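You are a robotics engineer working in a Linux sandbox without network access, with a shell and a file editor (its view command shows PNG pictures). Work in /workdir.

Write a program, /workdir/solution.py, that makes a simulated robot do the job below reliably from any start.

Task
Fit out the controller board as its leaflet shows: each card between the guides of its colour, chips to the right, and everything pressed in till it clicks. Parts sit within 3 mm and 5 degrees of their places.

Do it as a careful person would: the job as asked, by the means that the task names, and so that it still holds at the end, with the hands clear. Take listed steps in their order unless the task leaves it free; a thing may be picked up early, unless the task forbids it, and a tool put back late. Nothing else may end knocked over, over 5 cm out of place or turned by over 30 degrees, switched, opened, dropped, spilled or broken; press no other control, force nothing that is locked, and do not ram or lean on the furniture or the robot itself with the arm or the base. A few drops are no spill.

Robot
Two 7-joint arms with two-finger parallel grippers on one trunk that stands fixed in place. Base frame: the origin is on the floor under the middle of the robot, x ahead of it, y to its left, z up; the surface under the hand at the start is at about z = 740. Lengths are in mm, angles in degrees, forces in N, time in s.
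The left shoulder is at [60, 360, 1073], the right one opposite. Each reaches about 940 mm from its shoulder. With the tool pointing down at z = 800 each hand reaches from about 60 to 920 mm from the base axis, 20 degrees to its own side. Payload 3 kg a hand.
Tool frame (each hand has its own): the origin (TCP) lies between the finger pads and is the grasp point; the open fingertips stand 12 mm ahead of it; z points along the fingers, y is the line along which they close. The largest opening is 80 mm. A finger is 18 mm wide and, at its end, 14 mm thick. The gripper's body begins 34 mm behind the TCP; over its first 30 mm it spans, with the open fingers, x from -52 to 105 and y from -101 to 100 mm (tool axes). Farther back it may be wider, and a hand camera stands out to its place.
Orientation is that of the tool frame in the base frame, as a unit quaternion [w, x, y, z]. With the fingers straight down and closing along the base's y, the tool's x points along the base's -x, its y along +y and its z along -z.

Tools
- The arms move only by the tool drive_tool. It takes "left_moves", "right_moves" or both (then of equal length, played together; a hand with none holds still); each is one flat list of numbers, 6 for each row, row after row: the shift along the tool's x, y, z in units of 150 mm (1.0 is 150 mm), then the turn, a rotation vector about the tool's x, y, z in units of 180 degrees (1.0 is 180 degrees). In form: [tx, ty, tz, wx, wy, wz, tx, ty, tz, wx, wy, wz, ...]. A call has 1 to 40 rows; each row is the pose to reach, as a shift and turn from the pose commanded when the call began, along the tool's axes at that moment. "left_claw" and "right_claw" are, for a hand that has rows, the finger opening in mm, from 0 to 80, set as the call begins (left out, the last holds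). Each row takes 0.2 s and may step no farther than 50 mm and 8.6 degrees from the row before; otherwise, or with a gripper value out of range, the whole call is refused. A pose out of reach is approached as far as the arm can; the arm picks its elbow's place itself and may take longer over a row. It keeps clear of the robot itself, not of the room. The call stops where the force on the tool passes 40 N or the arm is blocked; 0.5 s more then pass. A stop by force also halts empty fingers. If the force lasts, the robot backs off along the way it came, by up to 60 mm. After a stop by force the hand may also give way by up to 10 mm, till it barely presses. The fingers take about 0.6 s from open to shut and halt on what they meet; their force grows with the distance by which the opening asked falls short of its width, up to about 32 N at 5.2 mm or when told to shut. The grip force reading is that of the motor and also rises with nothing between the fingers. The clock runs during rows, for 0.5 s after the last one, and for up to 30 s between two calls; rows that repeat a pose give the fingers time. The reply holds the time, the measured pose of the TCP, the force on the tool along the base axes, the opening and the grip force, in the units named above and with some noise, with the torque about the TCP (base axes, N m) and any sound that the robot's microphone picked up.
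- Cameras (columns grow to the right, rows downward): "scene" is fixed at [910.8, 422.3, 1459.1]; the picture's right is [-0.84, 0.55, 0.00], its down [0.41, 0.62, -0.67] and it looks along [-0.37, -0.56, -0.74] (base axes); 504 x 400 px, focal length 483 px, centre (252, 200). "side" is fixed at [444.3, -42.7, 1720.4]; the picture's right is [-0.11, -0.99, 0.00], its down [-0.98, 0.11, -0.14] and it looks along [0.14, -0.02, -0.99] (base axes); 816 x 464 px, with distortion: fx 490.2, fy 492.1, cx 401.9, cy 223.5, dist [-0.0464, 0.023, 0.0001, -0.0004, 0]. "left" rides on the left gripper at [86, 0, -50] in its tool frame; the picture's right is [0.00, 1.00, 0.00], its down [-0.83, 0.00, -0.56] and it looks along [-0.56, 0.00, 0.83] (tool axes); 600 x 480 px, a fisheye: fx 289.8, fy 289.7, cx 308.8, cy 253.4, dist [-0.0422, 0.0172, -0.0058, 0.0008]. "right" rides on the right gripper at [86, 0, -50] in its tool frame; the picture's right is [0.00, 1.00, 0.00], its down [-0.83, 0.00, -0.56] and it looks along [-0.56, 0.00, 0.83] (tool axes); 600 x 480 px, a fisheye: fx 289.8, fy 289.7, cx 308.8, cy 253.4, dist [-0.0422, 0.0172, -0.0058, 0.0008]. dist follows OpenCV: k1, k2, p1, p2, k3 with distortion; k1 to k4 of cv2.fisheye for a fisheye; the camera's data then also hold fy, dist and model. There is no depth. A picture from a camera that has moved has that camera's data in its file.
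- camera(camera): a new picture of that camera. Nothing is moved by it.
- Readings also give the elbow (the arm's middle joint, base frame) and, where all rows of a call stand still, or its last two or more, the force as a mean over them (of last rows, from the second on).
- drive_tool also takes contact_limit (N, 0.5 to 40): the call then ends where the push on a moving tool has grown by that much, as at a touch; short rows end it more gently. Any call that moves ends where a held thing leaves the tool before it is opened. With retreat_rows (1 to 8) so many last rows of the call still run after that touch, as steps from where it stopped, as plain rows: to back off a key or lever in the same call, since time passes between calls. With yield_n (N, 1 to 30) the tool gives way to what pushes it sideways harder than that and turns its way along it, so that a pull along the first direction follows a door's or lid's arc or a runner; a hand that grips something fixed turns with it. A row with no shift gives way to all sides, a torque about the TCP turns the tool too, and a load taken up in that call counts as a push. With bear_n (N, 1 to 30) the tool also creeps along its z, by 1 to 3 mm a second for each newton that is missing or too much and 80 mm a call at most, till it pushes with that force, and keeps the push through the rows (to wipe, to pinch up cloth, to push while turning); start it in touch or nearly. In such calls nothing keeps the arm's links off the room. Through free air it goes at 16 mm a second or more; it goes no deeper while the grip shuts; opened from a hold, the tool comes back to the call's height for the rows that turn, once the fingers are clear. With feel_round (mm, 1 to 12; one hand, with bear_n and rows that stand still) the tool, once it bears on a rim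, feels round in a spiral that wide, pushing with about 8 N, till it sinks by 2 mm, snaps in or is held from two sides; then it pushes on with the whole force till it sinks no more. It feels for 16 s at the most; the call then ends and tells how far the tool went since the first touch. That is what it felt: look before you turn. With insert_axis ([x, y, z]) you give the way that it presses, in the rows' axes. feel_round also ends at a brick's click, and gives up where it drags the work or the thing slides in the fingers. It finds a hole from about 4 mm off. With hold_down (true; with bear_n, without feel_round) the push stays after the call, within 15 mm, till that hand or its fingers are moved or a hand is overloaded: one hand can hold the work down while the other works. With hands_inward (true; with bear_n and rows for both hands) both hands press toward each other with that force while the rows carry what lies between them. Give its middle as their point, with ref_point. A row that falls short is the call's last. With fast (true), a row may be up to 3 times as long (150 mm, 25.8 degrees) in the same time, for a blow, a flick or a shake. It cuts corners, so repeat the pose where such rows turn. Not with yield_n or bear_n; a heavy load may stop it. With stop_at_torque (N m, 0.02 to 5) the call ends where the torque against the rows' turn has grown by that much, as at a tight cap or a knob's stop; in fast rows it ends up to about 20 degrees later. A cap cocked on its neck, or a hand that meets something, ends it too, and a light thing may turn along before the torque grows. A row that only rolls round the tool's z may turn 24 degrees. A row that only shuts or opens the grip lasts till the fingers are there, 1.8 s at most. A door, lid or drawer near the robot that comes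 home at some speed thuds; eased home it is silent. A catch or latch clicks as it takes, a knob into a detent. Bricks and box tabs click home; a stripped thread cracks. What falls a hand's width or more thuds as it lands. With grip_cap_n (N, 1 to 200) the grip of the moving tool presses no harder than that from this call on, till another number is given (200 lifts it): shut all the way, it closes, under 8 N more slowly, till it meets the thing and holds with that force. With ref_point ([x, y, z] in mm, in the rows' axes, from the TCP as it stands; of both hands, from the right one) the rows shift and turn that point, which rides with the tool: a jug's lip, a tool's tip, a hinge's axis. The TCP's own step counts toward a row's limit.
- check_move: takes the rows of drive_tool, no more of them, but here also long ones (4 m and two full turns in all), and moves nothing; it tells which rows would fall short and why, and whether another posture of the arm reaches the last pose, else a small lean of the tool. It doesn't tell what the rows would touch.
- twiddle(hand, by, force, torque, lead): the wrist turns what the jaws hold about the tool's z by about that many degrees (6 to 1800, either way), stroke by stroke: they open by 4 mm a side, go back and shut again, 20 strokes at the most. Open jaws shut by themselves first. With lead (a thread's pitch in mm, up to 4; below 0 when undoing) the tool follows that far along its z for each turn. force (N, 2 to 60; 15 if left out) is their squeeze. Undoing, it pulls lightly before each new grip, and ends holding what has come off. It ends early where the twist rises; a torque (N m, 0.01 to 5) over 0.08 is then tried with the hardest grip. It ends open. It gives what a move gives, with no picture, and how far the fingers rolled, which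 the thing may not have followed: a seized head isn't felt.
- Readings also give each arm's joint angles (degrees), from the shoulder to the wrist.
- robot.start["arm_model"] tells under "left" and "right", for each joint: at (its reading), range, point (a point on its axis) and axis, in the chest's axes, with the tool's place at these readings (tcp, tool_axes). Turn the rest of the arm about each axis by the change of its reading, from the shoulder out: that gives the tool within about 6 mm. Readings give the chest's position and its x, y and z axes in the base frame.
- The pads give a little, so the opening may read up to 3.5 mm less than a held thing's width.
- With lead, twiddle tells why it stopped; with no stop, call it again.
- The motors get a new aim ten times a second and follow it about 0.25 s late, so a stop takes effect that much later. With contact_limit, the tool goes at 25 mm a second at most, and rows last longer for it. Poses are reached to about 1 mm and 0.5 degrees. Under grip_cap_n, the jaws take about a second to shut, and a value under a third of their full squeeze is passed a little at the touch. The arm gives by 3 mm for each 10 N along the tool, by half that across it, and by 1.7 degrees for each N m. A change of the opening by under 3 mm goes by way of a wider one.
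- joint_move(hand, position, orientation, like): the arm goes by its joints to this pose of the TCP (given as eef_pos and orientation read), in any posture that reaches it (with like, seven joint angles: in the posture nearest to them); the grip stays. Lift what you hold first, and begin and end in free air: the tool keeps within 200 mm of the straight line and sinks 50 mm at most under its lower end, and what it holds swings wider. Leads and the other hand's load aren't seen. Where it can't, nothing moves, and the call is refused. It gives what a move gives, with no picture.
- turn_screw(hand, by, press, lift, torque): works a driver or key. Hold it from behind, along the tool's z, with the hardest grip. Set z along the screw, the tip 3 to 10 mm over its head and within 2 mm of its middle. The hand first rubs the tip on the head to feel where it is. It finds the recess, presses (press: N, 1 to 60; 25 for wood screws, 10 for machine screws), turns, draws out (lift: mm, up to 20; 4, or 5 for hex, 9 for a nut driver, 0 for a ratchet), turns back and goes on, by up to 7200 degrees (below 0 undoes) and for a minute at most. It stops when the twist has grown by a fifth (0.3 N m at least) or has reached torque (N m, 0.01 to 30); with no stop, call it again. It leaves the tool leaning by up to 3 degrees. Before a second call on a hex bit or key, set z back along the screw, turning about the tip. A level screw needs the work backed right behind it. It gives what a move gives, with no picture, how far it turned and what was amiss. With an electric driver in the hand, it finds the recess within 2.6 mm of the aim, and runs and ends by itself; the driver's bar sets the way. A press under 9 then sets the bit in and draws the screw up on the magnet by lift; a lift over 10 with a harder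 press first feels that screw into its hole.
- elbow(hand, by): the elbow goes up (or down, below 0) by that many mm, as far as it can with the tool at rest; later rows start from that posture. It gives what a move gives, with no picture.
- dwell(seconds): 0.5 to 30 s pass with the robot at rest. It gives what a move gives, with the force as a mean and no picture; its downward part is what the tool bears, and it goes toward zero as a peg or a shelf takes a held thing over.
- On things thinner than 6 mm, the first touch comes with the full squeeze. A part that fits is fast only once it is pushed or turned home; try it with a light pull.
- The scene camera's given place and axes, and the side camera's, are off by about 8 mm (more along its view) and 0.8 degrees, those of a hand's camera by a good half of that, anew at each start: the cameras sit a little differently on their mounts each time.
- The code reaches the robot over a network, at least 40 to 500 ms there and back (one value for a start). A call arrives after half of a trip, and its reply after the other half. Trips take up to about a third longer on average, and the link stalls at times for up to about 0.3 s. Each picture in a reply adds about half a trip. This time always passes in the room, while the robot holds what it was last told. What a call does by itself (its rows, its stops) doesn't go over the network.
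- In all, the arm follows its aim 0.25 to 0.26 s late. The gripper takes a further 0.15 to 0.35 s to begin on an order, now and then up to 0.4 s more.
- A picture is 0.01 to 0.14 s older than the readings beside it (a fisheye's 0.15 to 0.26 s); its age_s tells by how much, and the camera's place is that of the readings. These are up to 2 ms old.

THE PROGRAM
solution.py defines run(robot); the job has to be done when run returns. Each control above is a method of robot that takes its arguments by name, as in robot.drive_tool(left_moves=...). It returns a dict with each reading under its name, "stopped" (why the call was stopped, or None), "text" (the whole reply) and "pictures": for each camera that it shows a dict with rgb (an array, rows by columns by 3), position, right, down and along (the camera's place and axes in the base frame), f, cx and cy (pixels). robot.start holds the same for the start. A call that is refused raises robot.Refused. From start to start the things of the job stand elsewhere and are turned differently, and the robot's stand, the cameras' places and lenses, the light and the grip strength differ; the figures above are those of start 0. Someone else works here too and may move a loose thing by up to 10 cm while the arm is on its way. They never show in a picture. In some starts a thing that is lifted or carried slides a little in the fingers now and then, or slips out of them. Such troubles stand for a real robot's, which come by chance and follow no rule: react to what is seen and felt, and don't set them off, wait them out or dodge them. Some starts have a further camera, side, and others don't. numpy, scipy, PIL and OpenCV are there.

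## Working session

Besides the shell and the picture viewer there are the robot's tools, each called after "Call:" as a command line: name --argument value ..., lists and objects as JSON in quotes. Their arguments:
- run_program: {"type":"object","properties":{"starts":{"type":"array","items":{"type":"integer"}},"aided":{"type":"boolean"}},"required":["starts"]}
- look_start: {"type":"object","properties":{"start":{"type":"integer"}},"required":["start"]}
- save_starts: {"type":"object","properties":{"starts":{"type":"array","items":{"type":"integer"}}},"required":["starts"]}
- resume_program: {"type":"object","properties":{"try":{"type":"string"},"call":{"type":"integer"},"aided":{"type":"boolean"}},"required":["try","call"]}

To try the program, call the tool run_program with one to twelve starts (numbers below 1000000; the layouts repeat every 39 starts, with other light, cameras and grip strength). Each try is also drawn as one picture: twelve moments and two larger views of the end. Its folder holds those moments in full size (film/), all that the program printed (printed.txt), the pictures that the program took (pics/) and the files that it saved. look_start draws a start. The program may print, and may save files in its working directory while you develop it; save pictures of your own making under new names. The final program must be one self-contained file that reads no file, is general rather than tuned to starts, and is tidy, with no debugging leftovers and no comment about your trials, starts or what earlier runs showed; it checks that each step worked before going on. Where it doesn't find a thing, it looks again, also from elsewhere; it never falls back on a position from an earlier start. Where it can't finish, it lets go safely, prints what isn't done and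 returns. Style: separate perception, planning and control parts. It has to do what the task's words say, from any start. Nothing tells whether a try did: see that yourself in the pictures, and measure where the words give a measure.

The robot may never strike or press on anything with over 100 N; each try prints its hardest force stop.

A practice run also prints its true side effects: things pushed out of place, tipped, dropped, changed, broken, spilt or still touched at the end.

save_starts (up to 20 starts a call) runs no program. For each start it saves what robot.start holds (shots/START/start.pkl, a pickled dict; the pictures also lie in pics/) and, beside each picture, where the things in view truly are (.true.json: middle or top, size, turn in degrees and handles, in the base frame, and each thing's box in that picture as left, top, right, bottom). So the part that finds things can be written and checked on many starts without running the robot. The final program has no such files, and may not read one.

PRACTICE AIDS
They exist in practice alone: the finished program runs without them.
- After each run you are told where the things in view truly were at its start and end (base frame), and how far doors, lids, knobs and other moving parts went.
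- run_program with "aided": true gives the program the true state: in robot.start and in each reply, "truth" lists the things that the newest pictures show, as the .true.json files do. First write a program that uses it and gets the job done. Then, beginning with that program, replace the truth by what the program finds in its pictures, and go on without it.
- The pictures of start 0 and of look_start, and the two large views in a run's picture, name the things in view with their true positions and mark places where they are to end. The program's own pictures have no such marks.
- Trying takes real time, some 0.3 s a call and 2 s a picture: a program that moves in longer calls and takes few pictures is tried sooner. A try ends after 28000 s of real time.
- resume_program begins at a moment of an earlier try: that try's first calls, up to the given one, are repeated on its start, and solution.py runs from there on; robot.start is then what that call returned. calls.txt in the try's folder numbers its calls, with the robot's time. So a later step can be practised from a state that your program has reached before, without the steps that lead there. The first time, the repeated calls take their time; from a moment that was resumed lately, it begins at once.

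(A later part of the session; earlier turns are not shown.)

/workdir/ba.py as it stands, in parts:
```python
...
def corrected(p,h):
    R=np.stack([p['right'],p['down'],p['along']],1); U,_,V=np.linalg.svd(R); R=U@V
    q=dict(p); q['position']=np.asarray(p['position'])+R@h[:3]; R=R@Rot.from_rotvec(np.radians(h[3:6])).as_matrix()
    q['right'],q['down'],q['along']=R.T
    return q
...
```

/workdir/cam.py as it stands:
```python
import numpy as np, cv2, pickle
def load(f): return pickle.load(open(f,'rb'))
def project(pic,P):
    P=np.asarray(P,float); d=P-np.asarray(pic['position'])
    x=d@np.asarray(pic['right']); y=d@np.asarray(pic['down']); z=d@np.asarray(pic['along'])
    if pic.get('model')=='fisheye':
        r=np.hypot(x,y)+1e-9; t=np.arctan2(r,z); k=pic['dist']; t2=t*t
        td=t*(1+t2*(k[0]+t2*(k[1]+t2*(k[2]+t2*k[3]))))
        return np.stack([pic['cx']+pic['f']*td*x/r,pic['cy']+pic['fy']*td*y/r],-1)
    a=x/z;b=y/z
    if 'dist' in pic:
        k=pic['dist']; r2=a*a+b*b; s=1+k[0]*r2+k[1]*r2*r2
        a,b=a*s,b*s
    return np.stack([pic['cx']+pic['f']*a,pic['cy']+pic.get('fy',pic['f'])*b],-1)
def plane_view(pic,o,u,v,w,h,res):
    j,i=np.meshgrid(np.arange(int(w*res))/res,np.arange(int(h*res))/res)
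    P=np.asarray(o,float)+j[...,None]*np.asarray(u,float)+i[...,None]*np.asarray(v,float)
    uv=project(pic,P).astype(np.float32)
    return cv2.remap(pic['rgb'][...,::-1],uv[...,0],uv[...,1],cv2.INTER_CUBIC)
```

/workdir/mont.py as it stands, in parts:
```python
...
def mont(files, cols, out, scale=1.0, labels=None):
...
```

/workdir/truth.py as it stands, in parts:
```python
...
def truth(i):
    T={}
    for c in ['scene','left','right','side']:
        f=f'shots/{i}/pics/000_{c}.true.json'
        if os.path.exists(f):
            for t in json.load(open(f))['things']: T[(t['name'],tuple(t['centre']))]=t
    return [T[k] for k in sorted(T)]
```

```bash
cd /workdir; cat >> ba.py <<'E'
    out={}
    for k,n in enumerate(names):
        m=K==k; c=corrected(pics[k],h[hand[k]])
        X2=X.copy(); X2[:,2]=zb
        f=lambda d: np.r_[(project(corrected(c,d),X2[J[m]])-obs[m,2:]).ravel(), d[:3]*.3,d[3:]*2]
        s=least_squares(f,np.zeros(6),loss='soft_l1',f_scale=.2); print(n,s.x.round(2),np.median(abs(s.fun)).round(2))
        out[n]=corrected(c,s.x)
    for n in [f'R{k}' for k in range(16,19)]+[f'P{k}' for k in range(18)]+[f'L{k}' for k in range(9,13)]:
        out[n]=corrected(load(f'runs/007_start0/{n}.pkl'),h[int(n[0]=='L')])
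    pickle.dump(out,open('cal007.pkl','wb'))
E
python3 ba.py 2>&1 | tail -26
cat > sweep.py <<'E'
from cam import *; from mont import *
C=load('cal007.pkl')
def med(names,x1,y1,z,w,h,res,gain=1.6):
    I=[plane_view(C[n],[x1,y1,z],[0,-1,0],[-1,0,0],w,h,res) for n in names]
    return np.clip(np.median(I,0)*gain,0,255).astype(np.uint8)
def grid(a,x1,y1,res,st=10,lines=False):
    a=a.copy()
    for y in range(int(y1//st*st),int(y1-a.shape[1]/res),-st):
        c=int(round((y1-y)*res)); cv2.line(a,(c,0),(c,a.shape[0] if lines else 8),(0,255,255)); cv2.putText(a,str(y),(c-12,20),0,.35,(0,255,255))
    for x in range(int(x1//st*st),int(x1-a.shape[0]/res),-st):
        c=int(round((x1-x)*res)); cv2.line(a,(0,c),(a.shape[1] if lines else 8,c),(0,255,255)); cv2.putText(a,str(x),(10,c+4),0,.35,(0,255,255))
    return a
E
python3 -c "
from sweep import *
a=med(['R6','R7','R9','R10','R11','R12','R13','R8','R2'],815,-5,752.3,200,190,5,2)
b=med(['L6','L7','L8','L5','L3','L4','L1'],815,195,752.3,200,190,5,2)
cv2.imwrite('v/a.png',grid(np.hstack([b,a]),815,195,5))
"
```

```text
 753.4]
R0 [ 0.17 -0.11 -0.44 -0.05  0.01 -0.04] 0.05
R1 [ 0.19 -0.19  0.01 -0.11 -0.03  0.01] 0.06
R2 [-0.08 -0.46  0.32 -0.03 -0.07  0.  ] 0.05
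R3 [-0.27  0.08 -0.21 -0.    0.09  0.03] 0.05
R4 [-0.31 -0.01 -0.11 -0.01  0.13  0.1 ] 0.06
R5 [ 0.11  0.05  0.19  0.08 -0.05  0.02] 0.04
R6 [ 0.28  0.44  0.19  0.1  -0.02 -0.01] 0.06
R7 [ 0.03  0.24  0.56  0.1  -0.05  0.01] 0.09
R8 [-0.03  0.53  0.06  0.02 -0.04 -0.  ] 0.05
R9 [-0.    0.08  0.22 -0.   -0.04  0.  ] 0.04
R10 [-0.21 -0.25  0.26 -0.07 -0.02 -0.01] 0.06
R11 [ 0.22 -0.1   0.27  0.01 -0.05 -0.01] 0.06
R12 [ 0.3   0.03  0.3  -0.02 -0.09  0.02] 0.05
R13 [-0.16  0.28  0.04  0.07 -0.05 -0.01] 0.05
R14 [ 0.06  0.17 -0.15 -0.02 -0.02  0.02] 0.06
R15 [ 0.66 -0.01  0.13  0.01 -0.11 -0.02] 0.04
L0 [-0.33 -0.08 -0.05  0.    0.04  0.05] 0.07
L1 [ 0.05 -0.21 -0.22 -0.08  0.01  0.  ] 0.06
L2 [ 0.08  0.02 -0.01 -0.   -0.03 -0.04] 0.05
L3 [-0.31 -0.31  0.06 -0.04  0.08  0.03] 0.05
L4 [-0.16 -0.05 -0.04 -0.05  0.06  0.04] 0.05
L5 [ 0.19  0.05  0.08  0.01 -0.03  0.04] 0.05
L6 [-0.06 -0.02  0.35  0.01 -0.01  0.04] 0.06
L7 [ 0.39  0.02  0.2   0.03 -0.02  0.03] 0.05
L8 [-0.08  0.14  0.17 -0.    0.07  0.05] 0.08
```

View /workdir/v/a.png

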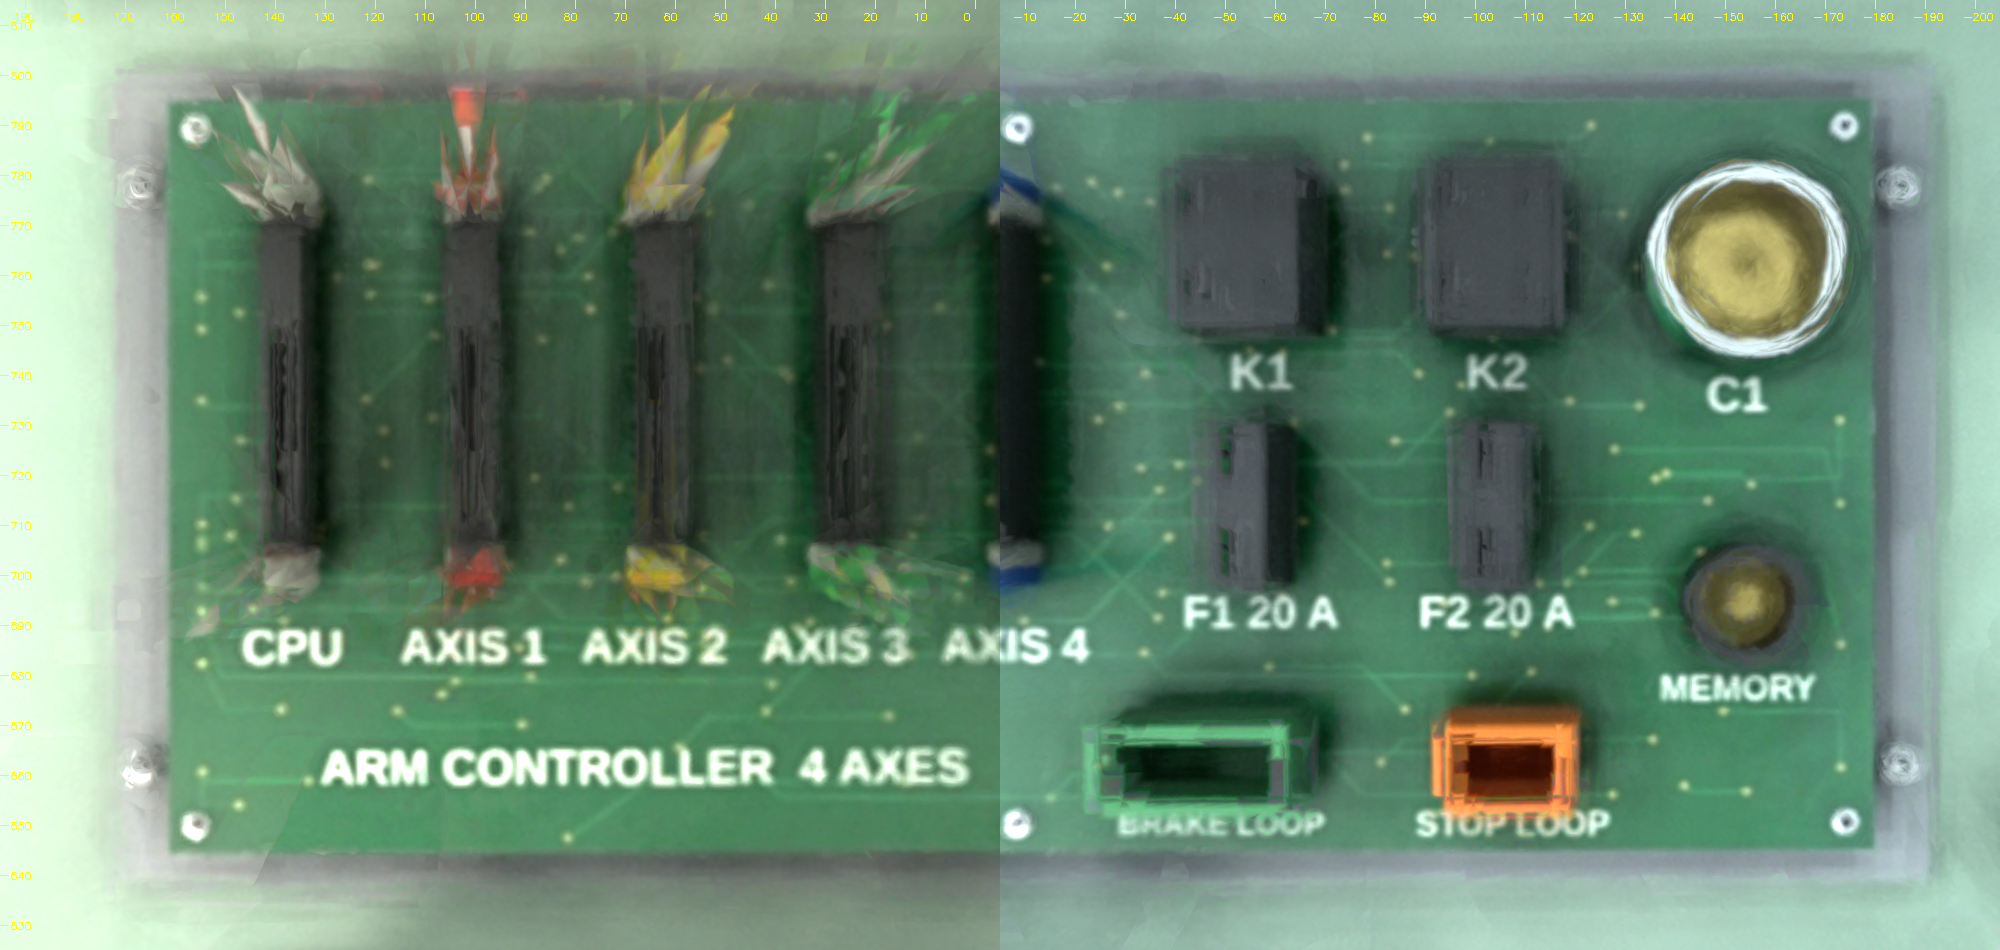

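```bash
cd /workdir; python3 -c "
from sweep import *
def sweep(names,cx,cy,w,h,zs):
    S=[]
    for z in zs:
        I=np.array([plane_view(C[n],[cx+h/2,cy+w/2,z],[0,-1,0],[-1,0,0],w,h,4).astype(np.float32).sum(2) for n in names])
        I-=I.mean((1,2),keepdims=True); I/=I.std((1,2),keepdims=True)
        S.append((I.mean(0)**2).mean())
    k=np.argmax(S); return round(zs[k],2),round(float(S[k]),2)
R=['R1','R2','R5','R6','R7','R8','R9','R10','R11','R12','R13']; L=['L1','L3','L4','L5','L6','L7','L8']
zs=np.arange(753,780,.2)
for n,a in dict(K1=(766,-57,22,26),K2=(766,-104,22,26),F1=(715,-57,9,28),F2=(715,-104,9,28),C1=(762,-153,42,42),M=(695,-153,24,24),G=(663,-49,42,22),O=(663,-107,30,22)).items(): print(n,sweep(R,*a,zs))
print('slot',sweep(['L6','L7','L8','L1','L0'],738,101,7,50,zs))
print('guide top',sweep(L,701,101,16,14,np.arange(790,820,.2)),sweep(L,775,101,16,14,np.arange(790,820,.2)))
print('plate',sweep(R,778,-185,10,10,np.arange(738,756,.2)),'screw',sweep(R,790,-174,8,8,np.arange(748,760,.2)))
print('block',sweep(['R0','R1','R2','R5','R6','R7','R16','R17','R18'],575,-155,60,40,np.arange(748,760,.2)))
"
```

```text
K1 (np.float64(765.6), 0.74)
K2 (np.float64(765.8), 0.87)
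F1 (np.float64(765.6), 0.93)
F2 (np.float64(765.8), 0.91)
C1 (np.float64(763.2), 0.94)
M (np.float64(760.2), 0.49)
G (np.float64(765.2), 0.71)
O (np.float64(765.0), 0.83)
slot (np.float64(764.4), 0.57)
guide top (np.float64(807.2), 0.63) (np.float64(805.8), 0.56)
plate (np.float64(746.0), 0.8) screw (np.float64(753.4), 0.96)
block (np.float64(755.4), 0.96)
```

```bash
cd /workdir; python3 -c "
from sweep import *
R=['R2','R6','R7','R8','R9','R10','R11','R12','R13']
def tile(names,cx,cy,z,w=50,h=50,res=10,g=2.5):
    return grid(med(names,cx+h/2,cy+w/2,z,w,h,res,g),cx+h/2,cy+w/2,res,5)
T=[tile(['R9','R10','R13','R12'],765,-55,765.7,g=3.5),tile(['R9','R10','R12','R7'],765,-105,765.7,g=3.5),tile(['R7','R12','R11'],765,-155,763.3,g=1.3),tile(['R7','R12','R11','R2'],695,-155,760.3,g=3.5),
tile(['R9','R10','R13','R11'],715,-55,765.7,g=3.5),tile(['R9','R10','R11','R7','R2'],715,-105,765.7,g=3.5),tile(['R2','R11','R4','R13','R3'],665,-50,765.2),tile(['R2','R11','R7','R9'],665,-105,765.2,g=1.8),
tile(['L6'],775,100,806.3,g=1.5),tile(['L6'],700,100,806.3,g=1.5),tile(['L6'],755,100,764.3,g=4),tile(['L6'],720,100,764.3,g=4)]
mont(T,4,'v/a.png')
"
```

```text
(no output)
```

View /workdir/v/a.png

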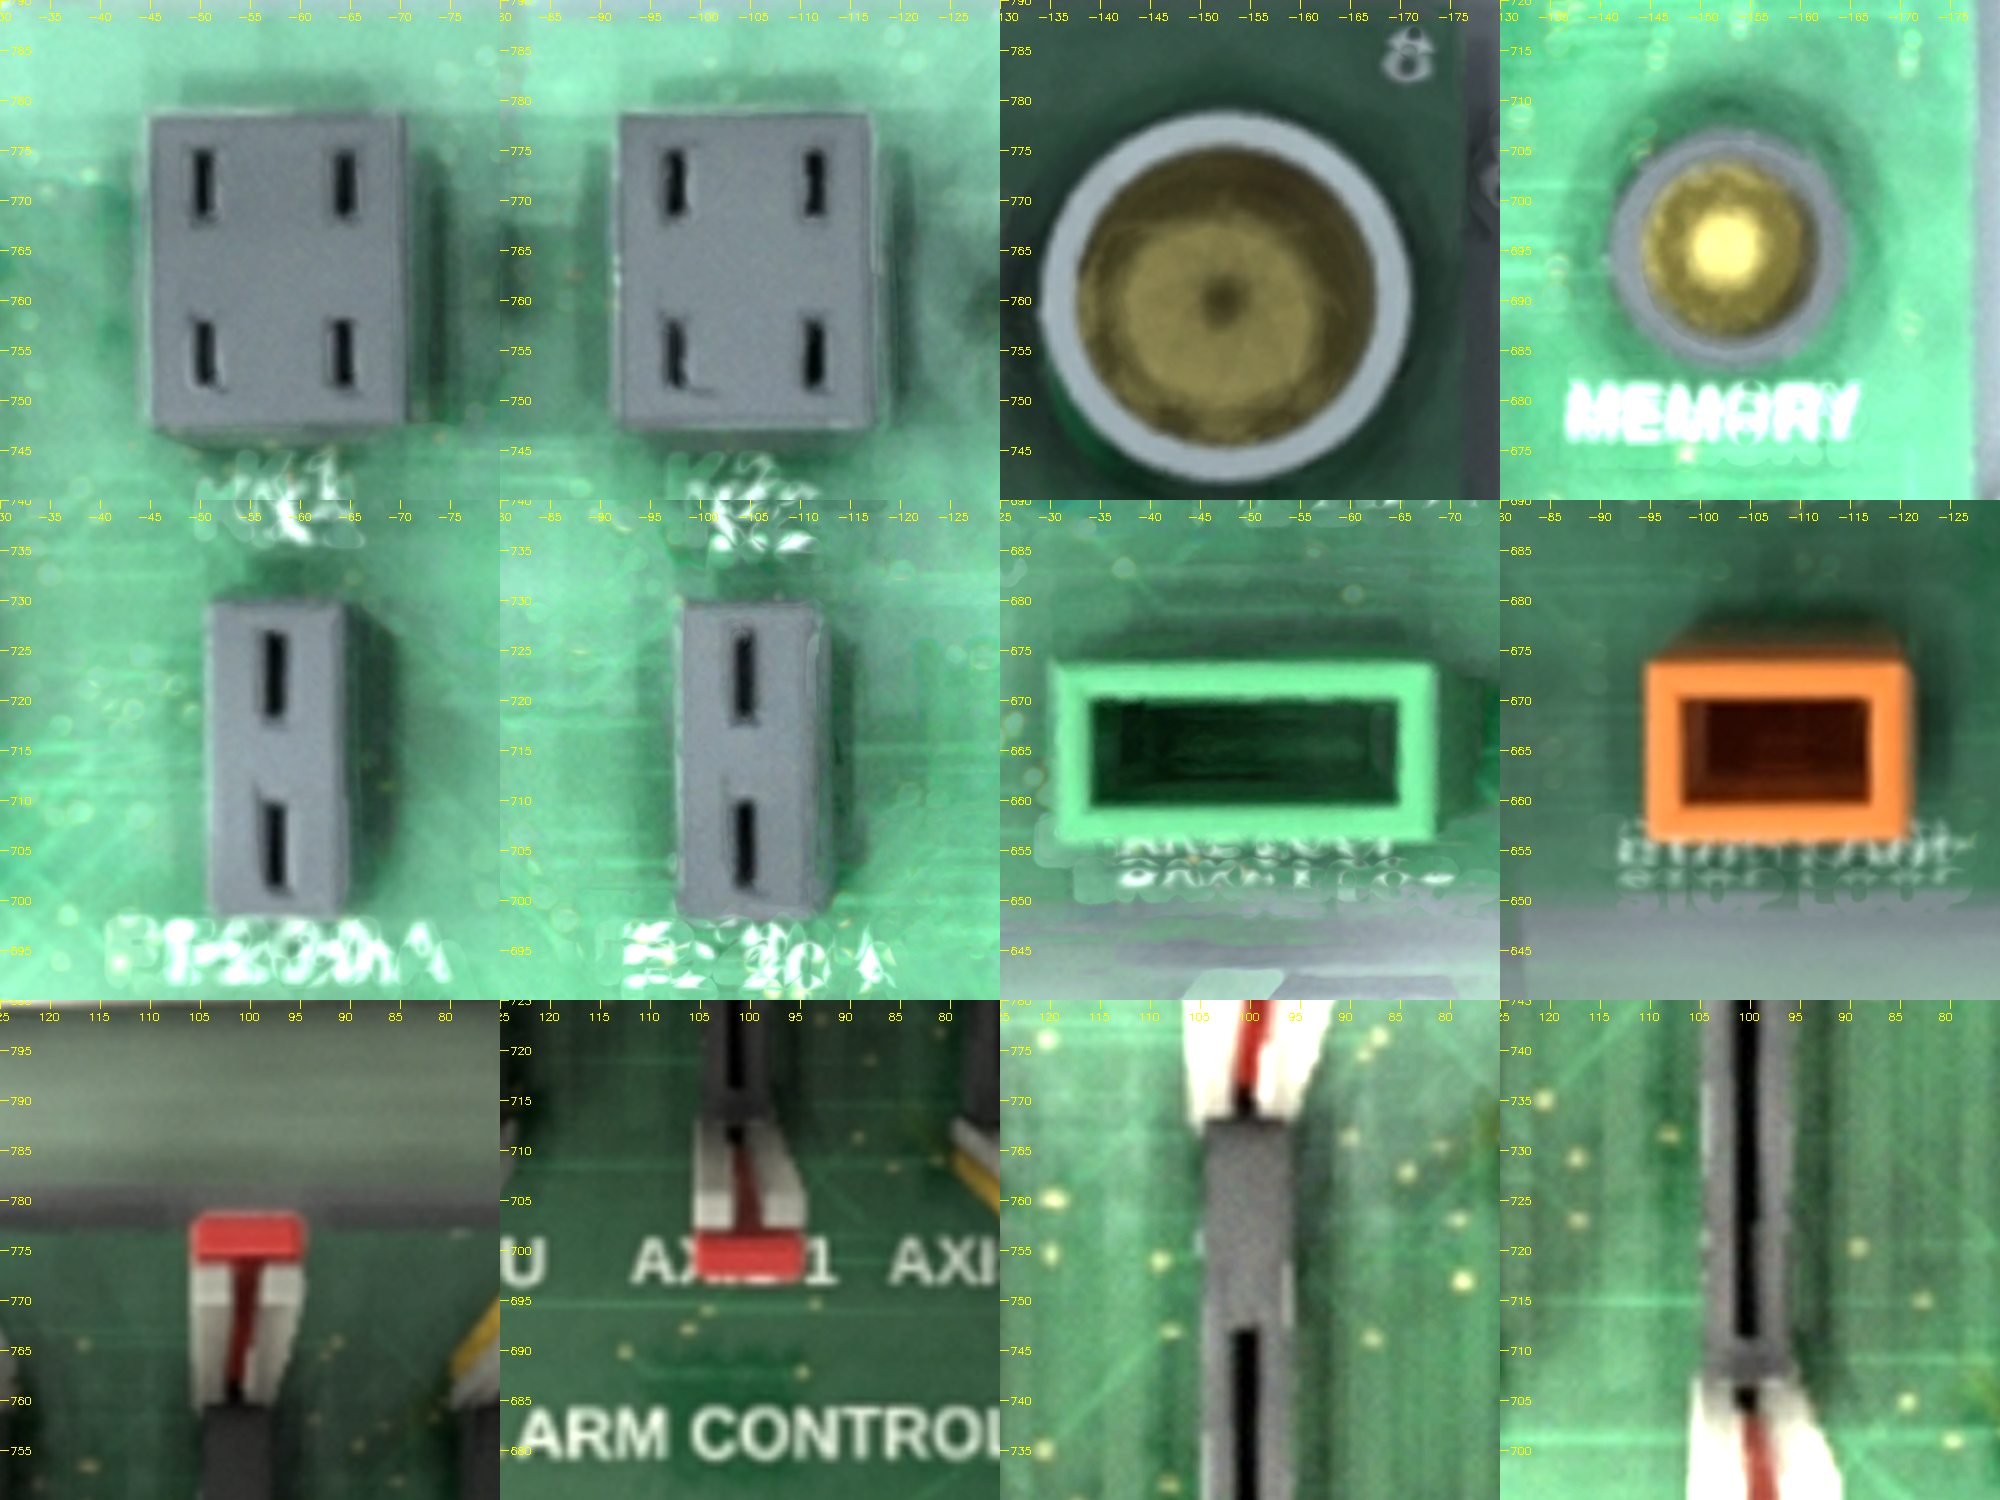

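```bash
cd /workdir; python3 -c "
from sweep import *
def virt(p,T,size=60,res=6,g=1.5):
    T=np.array(T,float); a=T-p['position']; a/=np.linalg.norm(a)
    u=np.cross(a,[0,0,1.]); u/=np.linalg.norm(u); v=np.cross(a,u)
    return cv2.convertScaleAbs(plane_view(p,T-u*size/2-v*size/2,u,v,size,size,res),alpha=g)
Ts=[(457,-83,760),(573,-301,745),(649,-228,760),(659,-291,760),(403,-237,763),(483,-150,757)]
T=[virt(C[f'P{3*i+j}'],Ts[i],res=5.4) for j in range(3) for i in range(6)]
mont(T,6,'v/a.png')
T=[virt(C[n],(558,75,790),220,4,2) for n in ('L10','L12')]
mont(T,2,'v/b.png')
"
```

```text
(no output)
```

View /workdir/v/a.png

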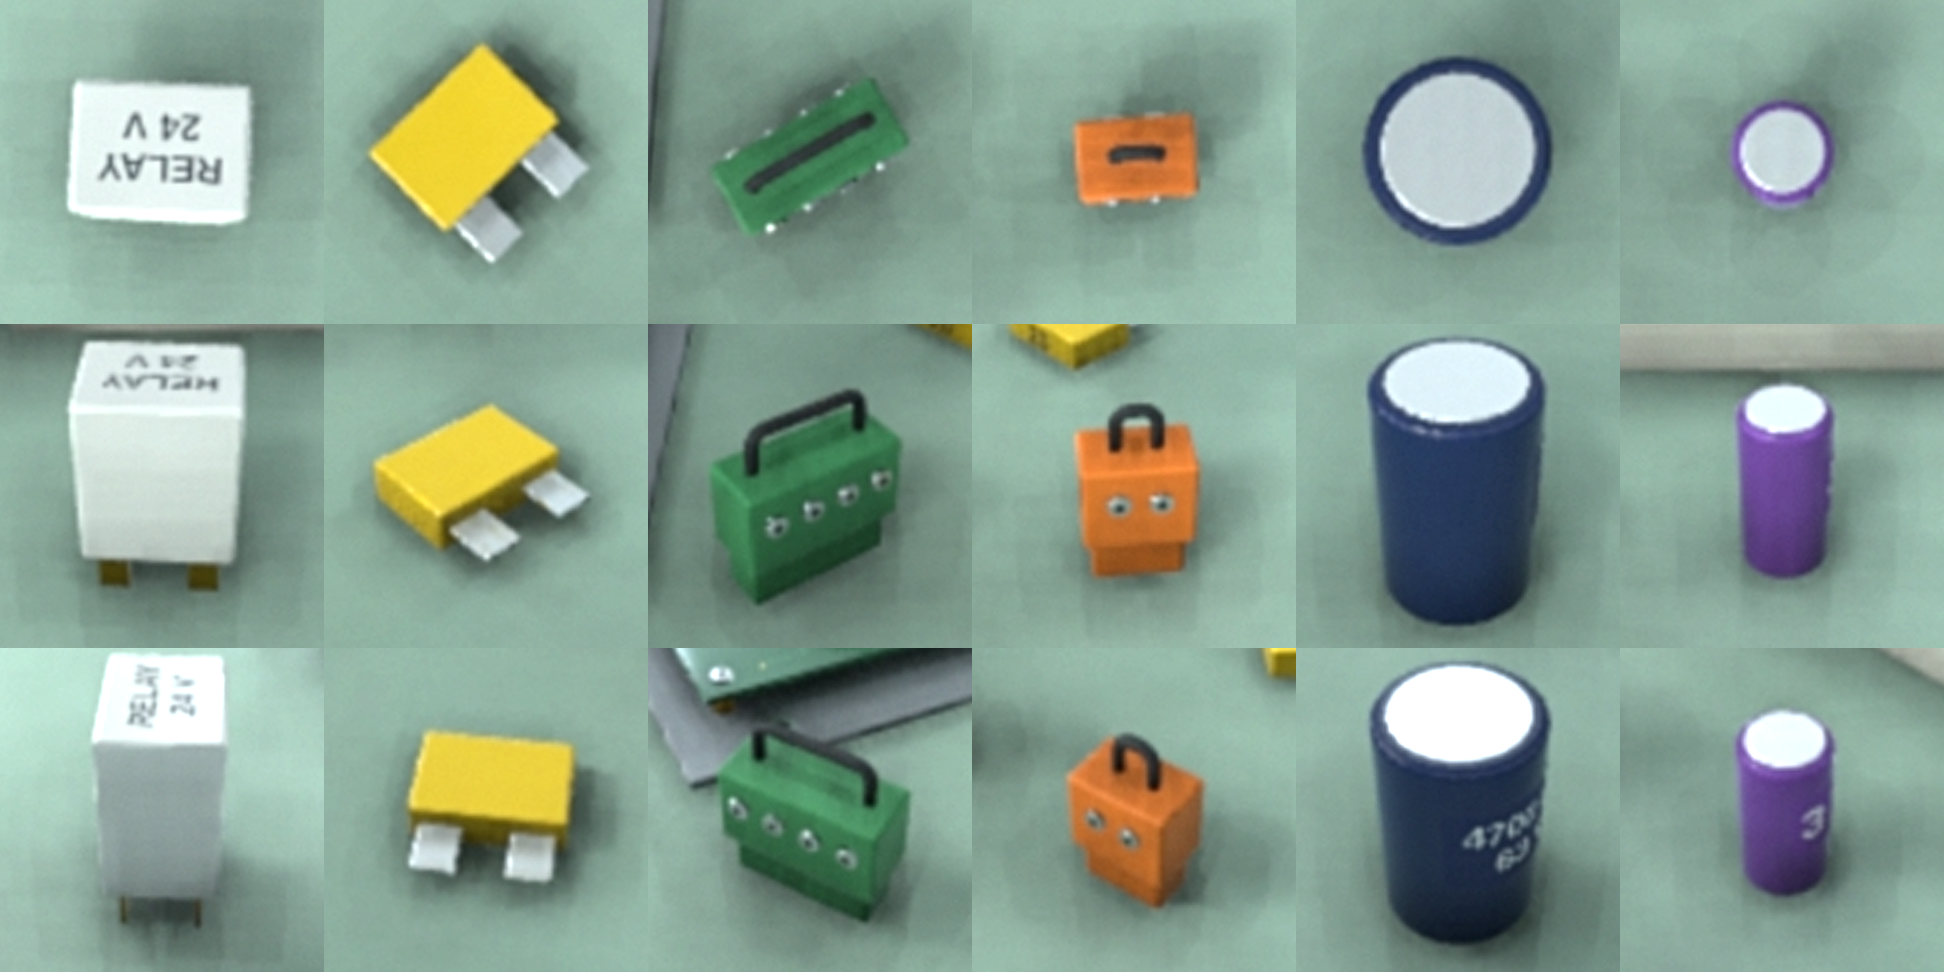

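View /workdir/v/b.png

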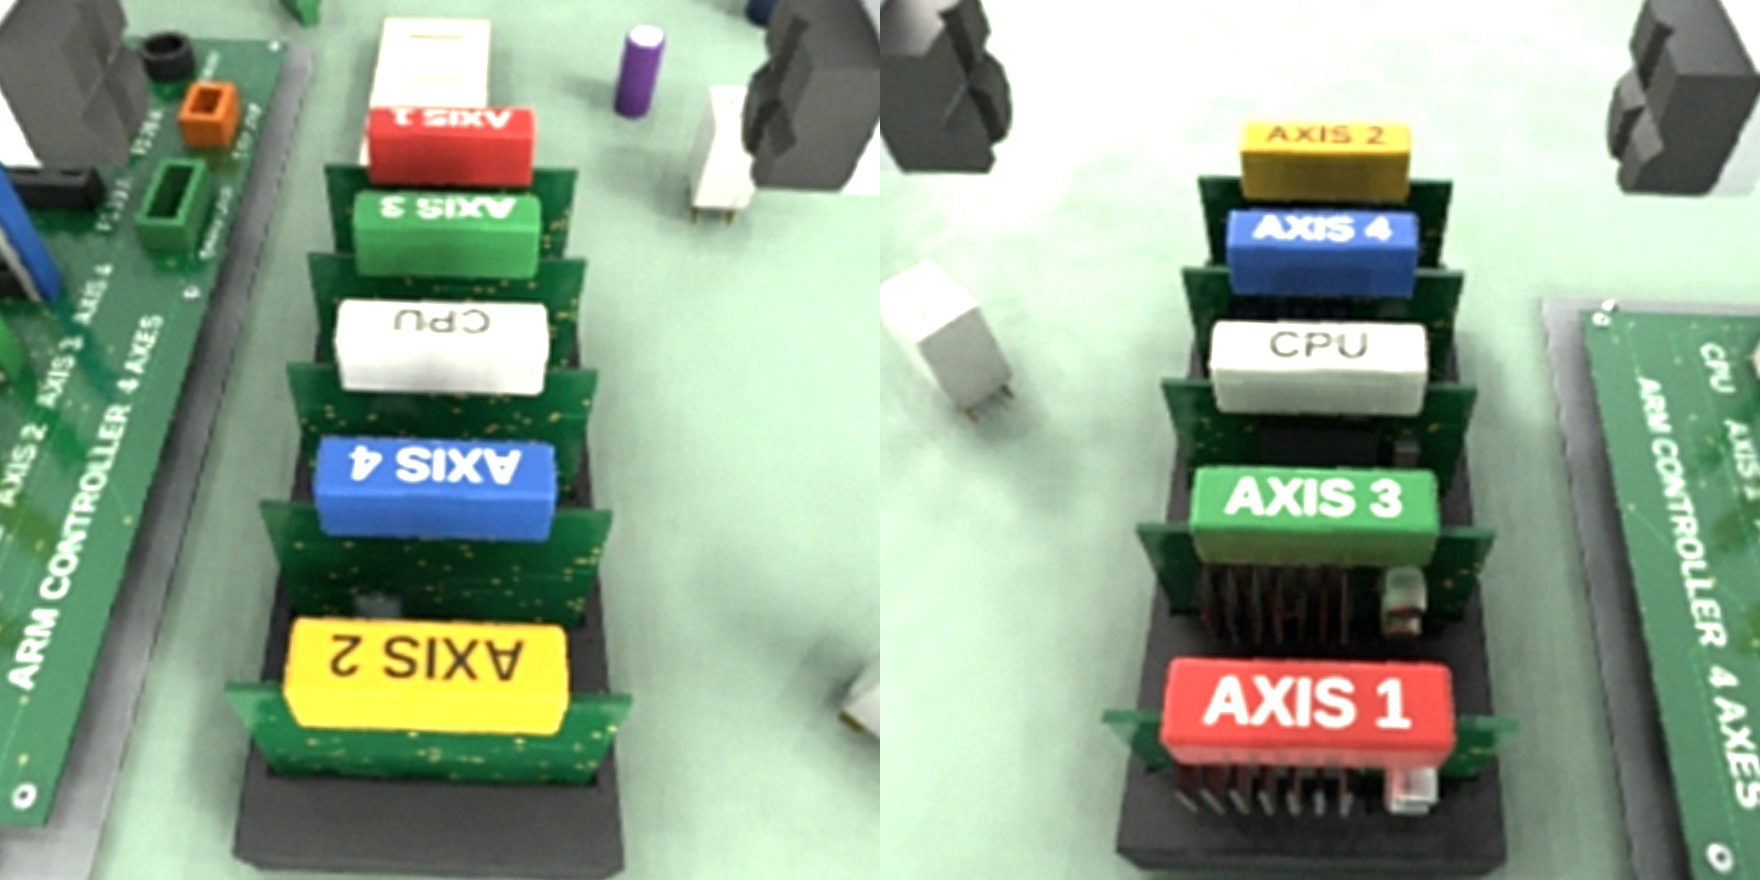

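```bash
cd /workdir; python3 -c "
from sweep import *
def face(p,c,yaw,off,size=54,res=9,g=1.5):
    # vertical plane with outward normal at yaw, offset off from centre c
    n=np.array([np.cos(np.radians(yaw)),np.sin(np.radians(yaw)),0]); u=np.cross([0,0,1.],n)
    o=np.array([c[0],c[1],735+size])+n*off-u*size/2
    a=cv2.convertScaleAbs(plane_view(p,o,u,[0,0,-1],size,size,res),alpha=g)
    for z in range(740,790,5): r=int((735+size-z)*res); cv2.line(a,(0,r),(12,r),(0,0,255)); cv2.putText(a,str(z),(14,r+4),0,.35,(0,0,255))
    for s in range(-25,26,5): r=int((size/2+s)*res); cv2.line(a,(r,0),(r,12),(0,0,255)); cv2.putText(a,str(s),(r-8,24),0,.35,(0,0,255))
    return a
def top(p,c,yaw,z,size=54,res=9,g=1.5):
    u=np.array([np.cos(np.radians(yaw)),np.sin(np.radians(yaw)),0]); v=np.cross(u,[0,0,1.])
    a=cv2.convertScaleAbs(plane_view(p,np.array([c[0],c[1],z])-u*size/2-v*size/2,u,v,size,size,res),alpha=g)
    for s in range(-25,26,5): r=int((size/2+s)*res); cv2.line(a,(r,0),(r,12),(0,0,255)); cv2.line(a,(0,r),(12,r),(0,0,255)); cv2.putText(a,str(s),(r-8,24),0,.35,(0,0,255))
    return a
T=[face(C['P1'],(457,-83),176,10.5),face(C['P1'],(457,-83),176,7.4),face(C['P2'],(457,-83),266,11.3),top(C['P0'],(457,-83),-94,784.3),
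 face(C['P7'],(649,-228),214,6.5),face(C['P7'],(649,-228),214,0),face(C['P10'],(659,-291),186,6.5),face(C['P10'],(659,-291),186,5),
 top(C['P3'],(573,-301),40,749.3),top(C['P3'],(573,-301),40,745.2),top(C['P6'],(649,-228),-56,769),top(C['P9'],(659,-291),-84,769)]
mont(T,4,'v/a.png')
"
```

```text
(no output)
```

View /workdir/v/a.png

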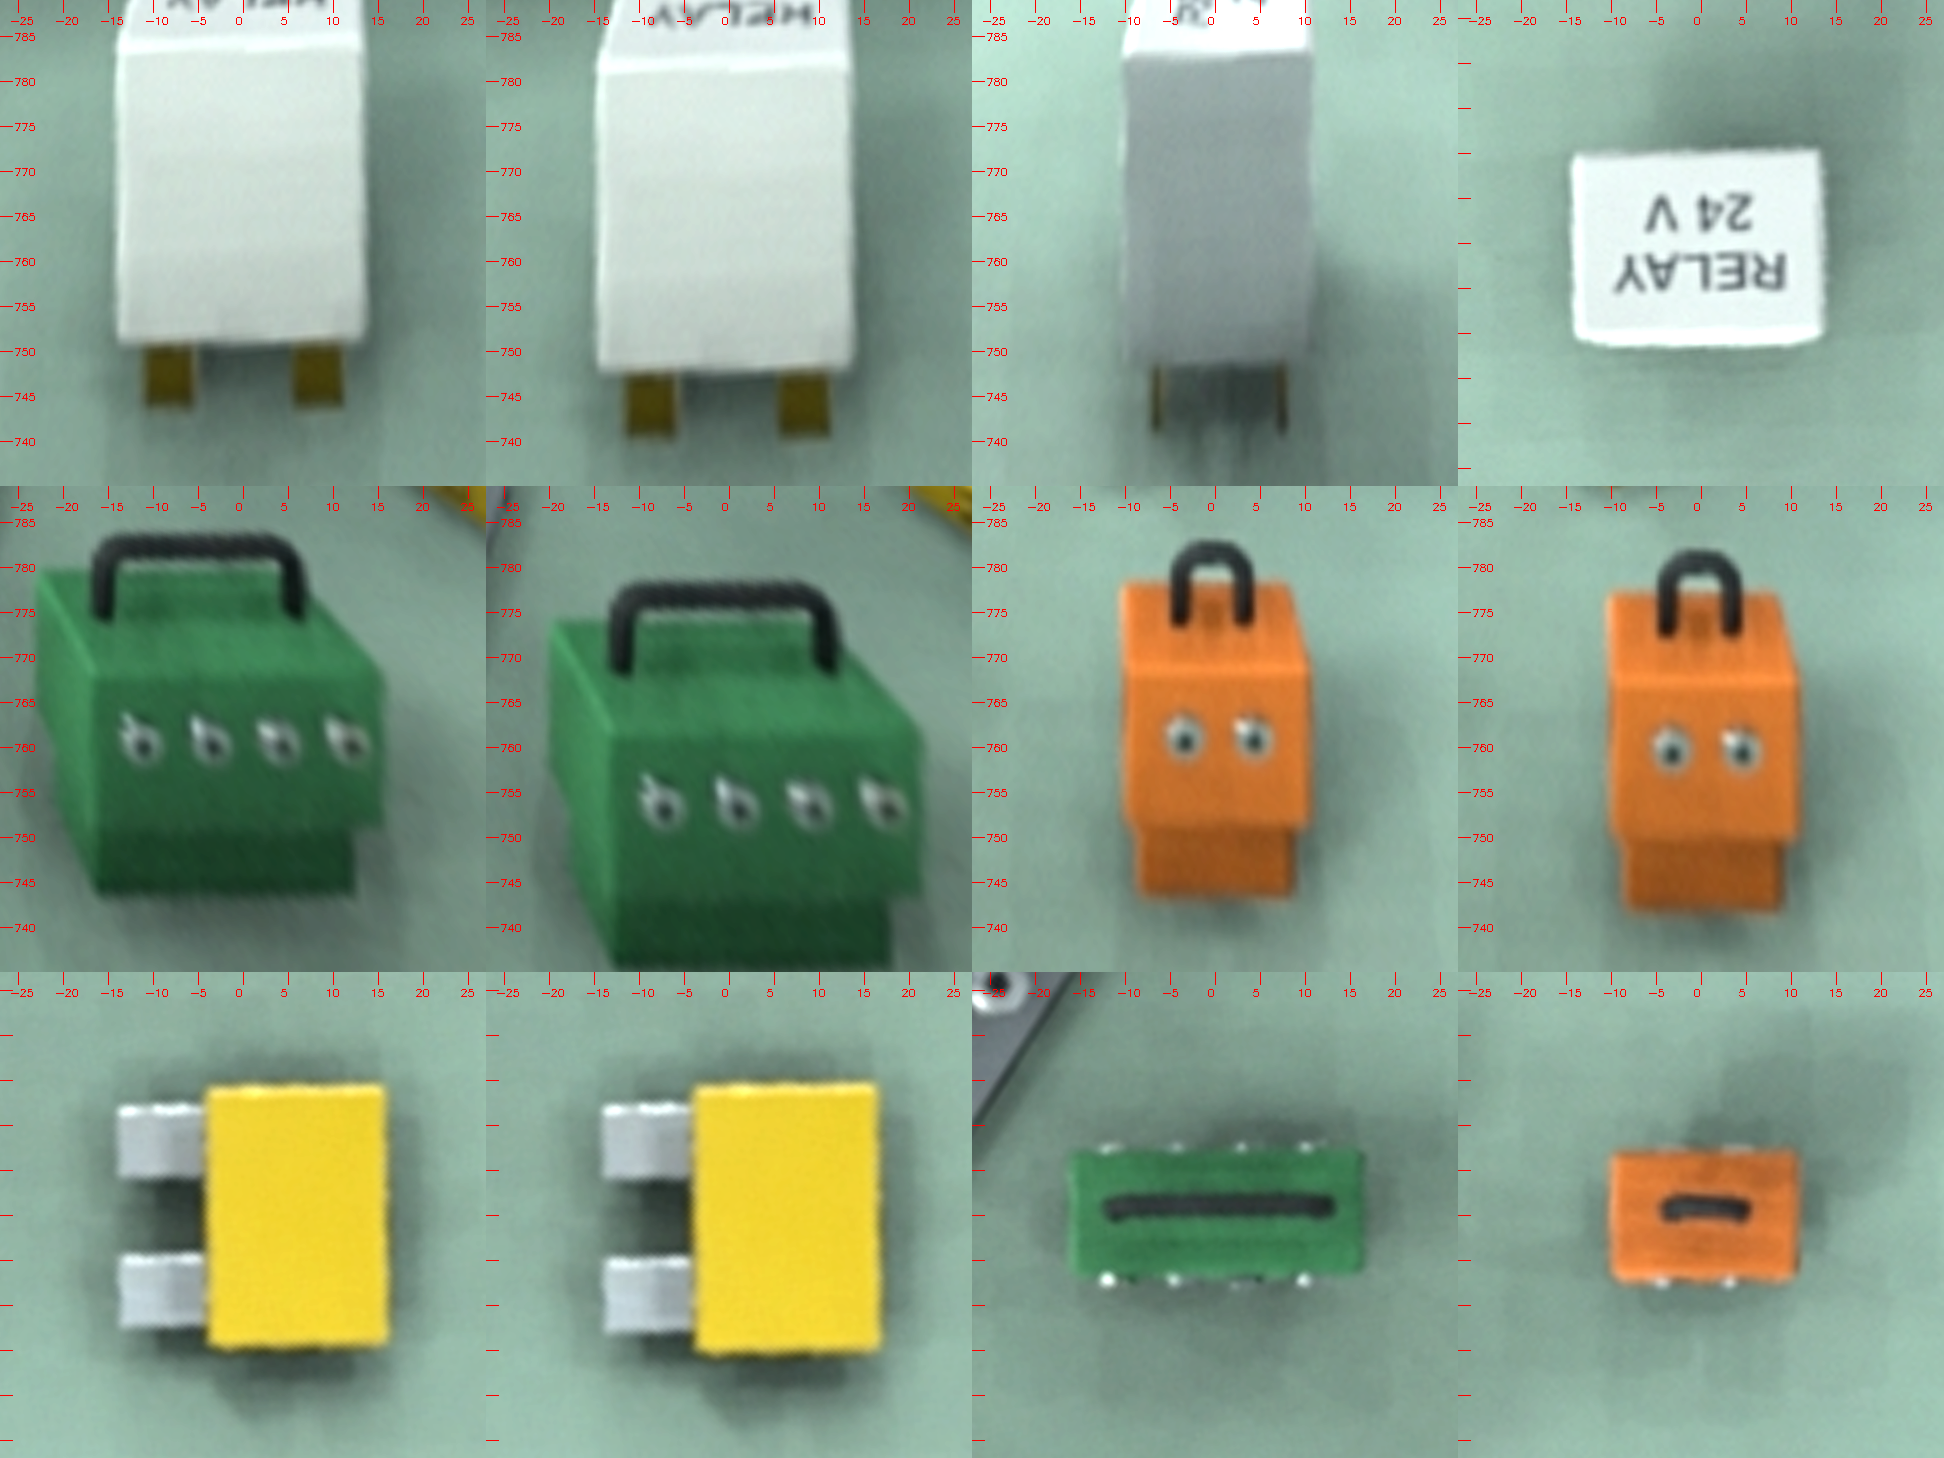

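Call:
save_starts --starts '[39,78,117]'

```text
shots/39: start.pkl, pics/000_scene.true.json, pics/000_right.true.json, pics/000_left.true.json, pics/000_side.true.json
shots/78: start.pkl, pics/000_scene.true.json, pics/000_right.true.json, pics/000_left.true.json, pics/000_side.true.json
shots/117: start.pkl, pics/000_scene.true.json, pics/000_right.true.json, pics/000_left.true.json, pics/000_side.true.json
```

```bash
cd /workdir; python3 -c "
from cam import *; from truth import *
for i in (0,39,78,117):
    s=load(f'shots/{i}/start.pkl'); print(i,s['left_eef_pos'],s['right_eef_pos'],s['pictures']['scene']['position'],list(s['pictures']),s['pictures']['right']['f'],s['pictures']['right']['age_s'],[t['centre'] for t in truth(i)][:4], s['pictures']['left']['rgb'].mean())
"
python3 -c "
from sweep import *
for n,ys in (('L6',(137,100,64)),('L7',(64,27)),('R13',(27,-9))):
  for y in ys:
    out=[]
    for x in (775.7,700.2):
        a=plane_view(C[n],[x+1,y+10,806.3],[0,-1,0],[-1,0,0],20,2,20).astype(float).mean(0)
        g=np.linalg.norm(np.gradient(a,axis=0),axis=1)
        i=np.argmax(g[:130]); j=270+np.argmax(g[270:])
        out.append((round(y+10-(i+j)/40,2),round((j-i)/20,2)))
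    print(n,out)
a=grid(med(['L9'],610,180,829,210,100,8,1.5),610,180,8)
p=C['L12']; b=cv2.convertScaleAbs(plane_view(p,[510,0,840],[1,0,0],[0,0,-1],105,100,8),alpha=2.5)
cv2.imwrite('v/a.png',np.hstack([a[:,:1100],b]))
"
```

```text
0 [485.9, 177.6, 1025.2] [623.5, -305.6, 1020.0] [ 910.8  422.3 1459.1] ['scene', 'right', 'left', 'side'] 289.8 0.209 [[573.0, -301.0, 744.0], [749.0, -277.0, 744.0], [557.0, 107.0, 787.0], [403.0, -237.0, 763.0]] 89.87971296296297
39 [557.7, 164.2, 1067.5] [473.8, -249.0, 1101.6] [ 793.   415.8 1523.7] ['scene', 'right', 'left', 'side'] 289.8 0.234 [[573.0, -301.0, 744.0], [749.0, -277.0, 744.0], [557.0, 107.0, 787.0], [403.0, -237.0, 763.0]] 79.20598032407408
78 [637.4, 171.7, 1069.5] [458.1, -302.5, 1005.8] [ 369.3  574.8 1352.8] ['scene', 'right', 'left', 'side'] 289.8 0.243 [[573.0, -301.0, 744.0], [749.0, -277.0, 744.0], [557.0, 107.0, 787.0], [403.0, -237.0, 763.0]] 87.42911689814815
117 [581.4, 134.5, 1027.1] [510.0, -340.3, 1057.2] [ 901.9  389.3 1493.3] ['scene', 'right', 'left', 'side'] 289.8 0.225 [[573.0, -301.0, 744.0], [749.0, -277.0, 744.0], [557.0, 107.0, 787.0], [403.0, -237.0, 763.0]] 95.79226967592592
L6 [(np.float64(137.48), np.float64(10.35)), (np.float64(136.0), np.float64(13.4))]
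L6 [(np.float64(100.35), np.float64(11.1)), (np.float64(100.48), np.float64(16.15))]
L6 [(np.float64(64.32), np.float64(13.15)), (np.float64(63.9), np.float64(13.6))]
L7 [(np.float64(64.95), np.float64(10.4)), (np.float64(63.72), np.float64(12.55))]
L7 [(np.float64(27.75), np.float64(12.0)), (np.float64(28.2), np.float64(13.0))]
R13 [(np.float64(27.72), np.float64(13.65)), (np.float64(26.58), np.float64(15.85))]
R13 [(np.float64(-7.72), np.float64(10.85)), (np.float64(-8.3), np.float64(12.4))]
```

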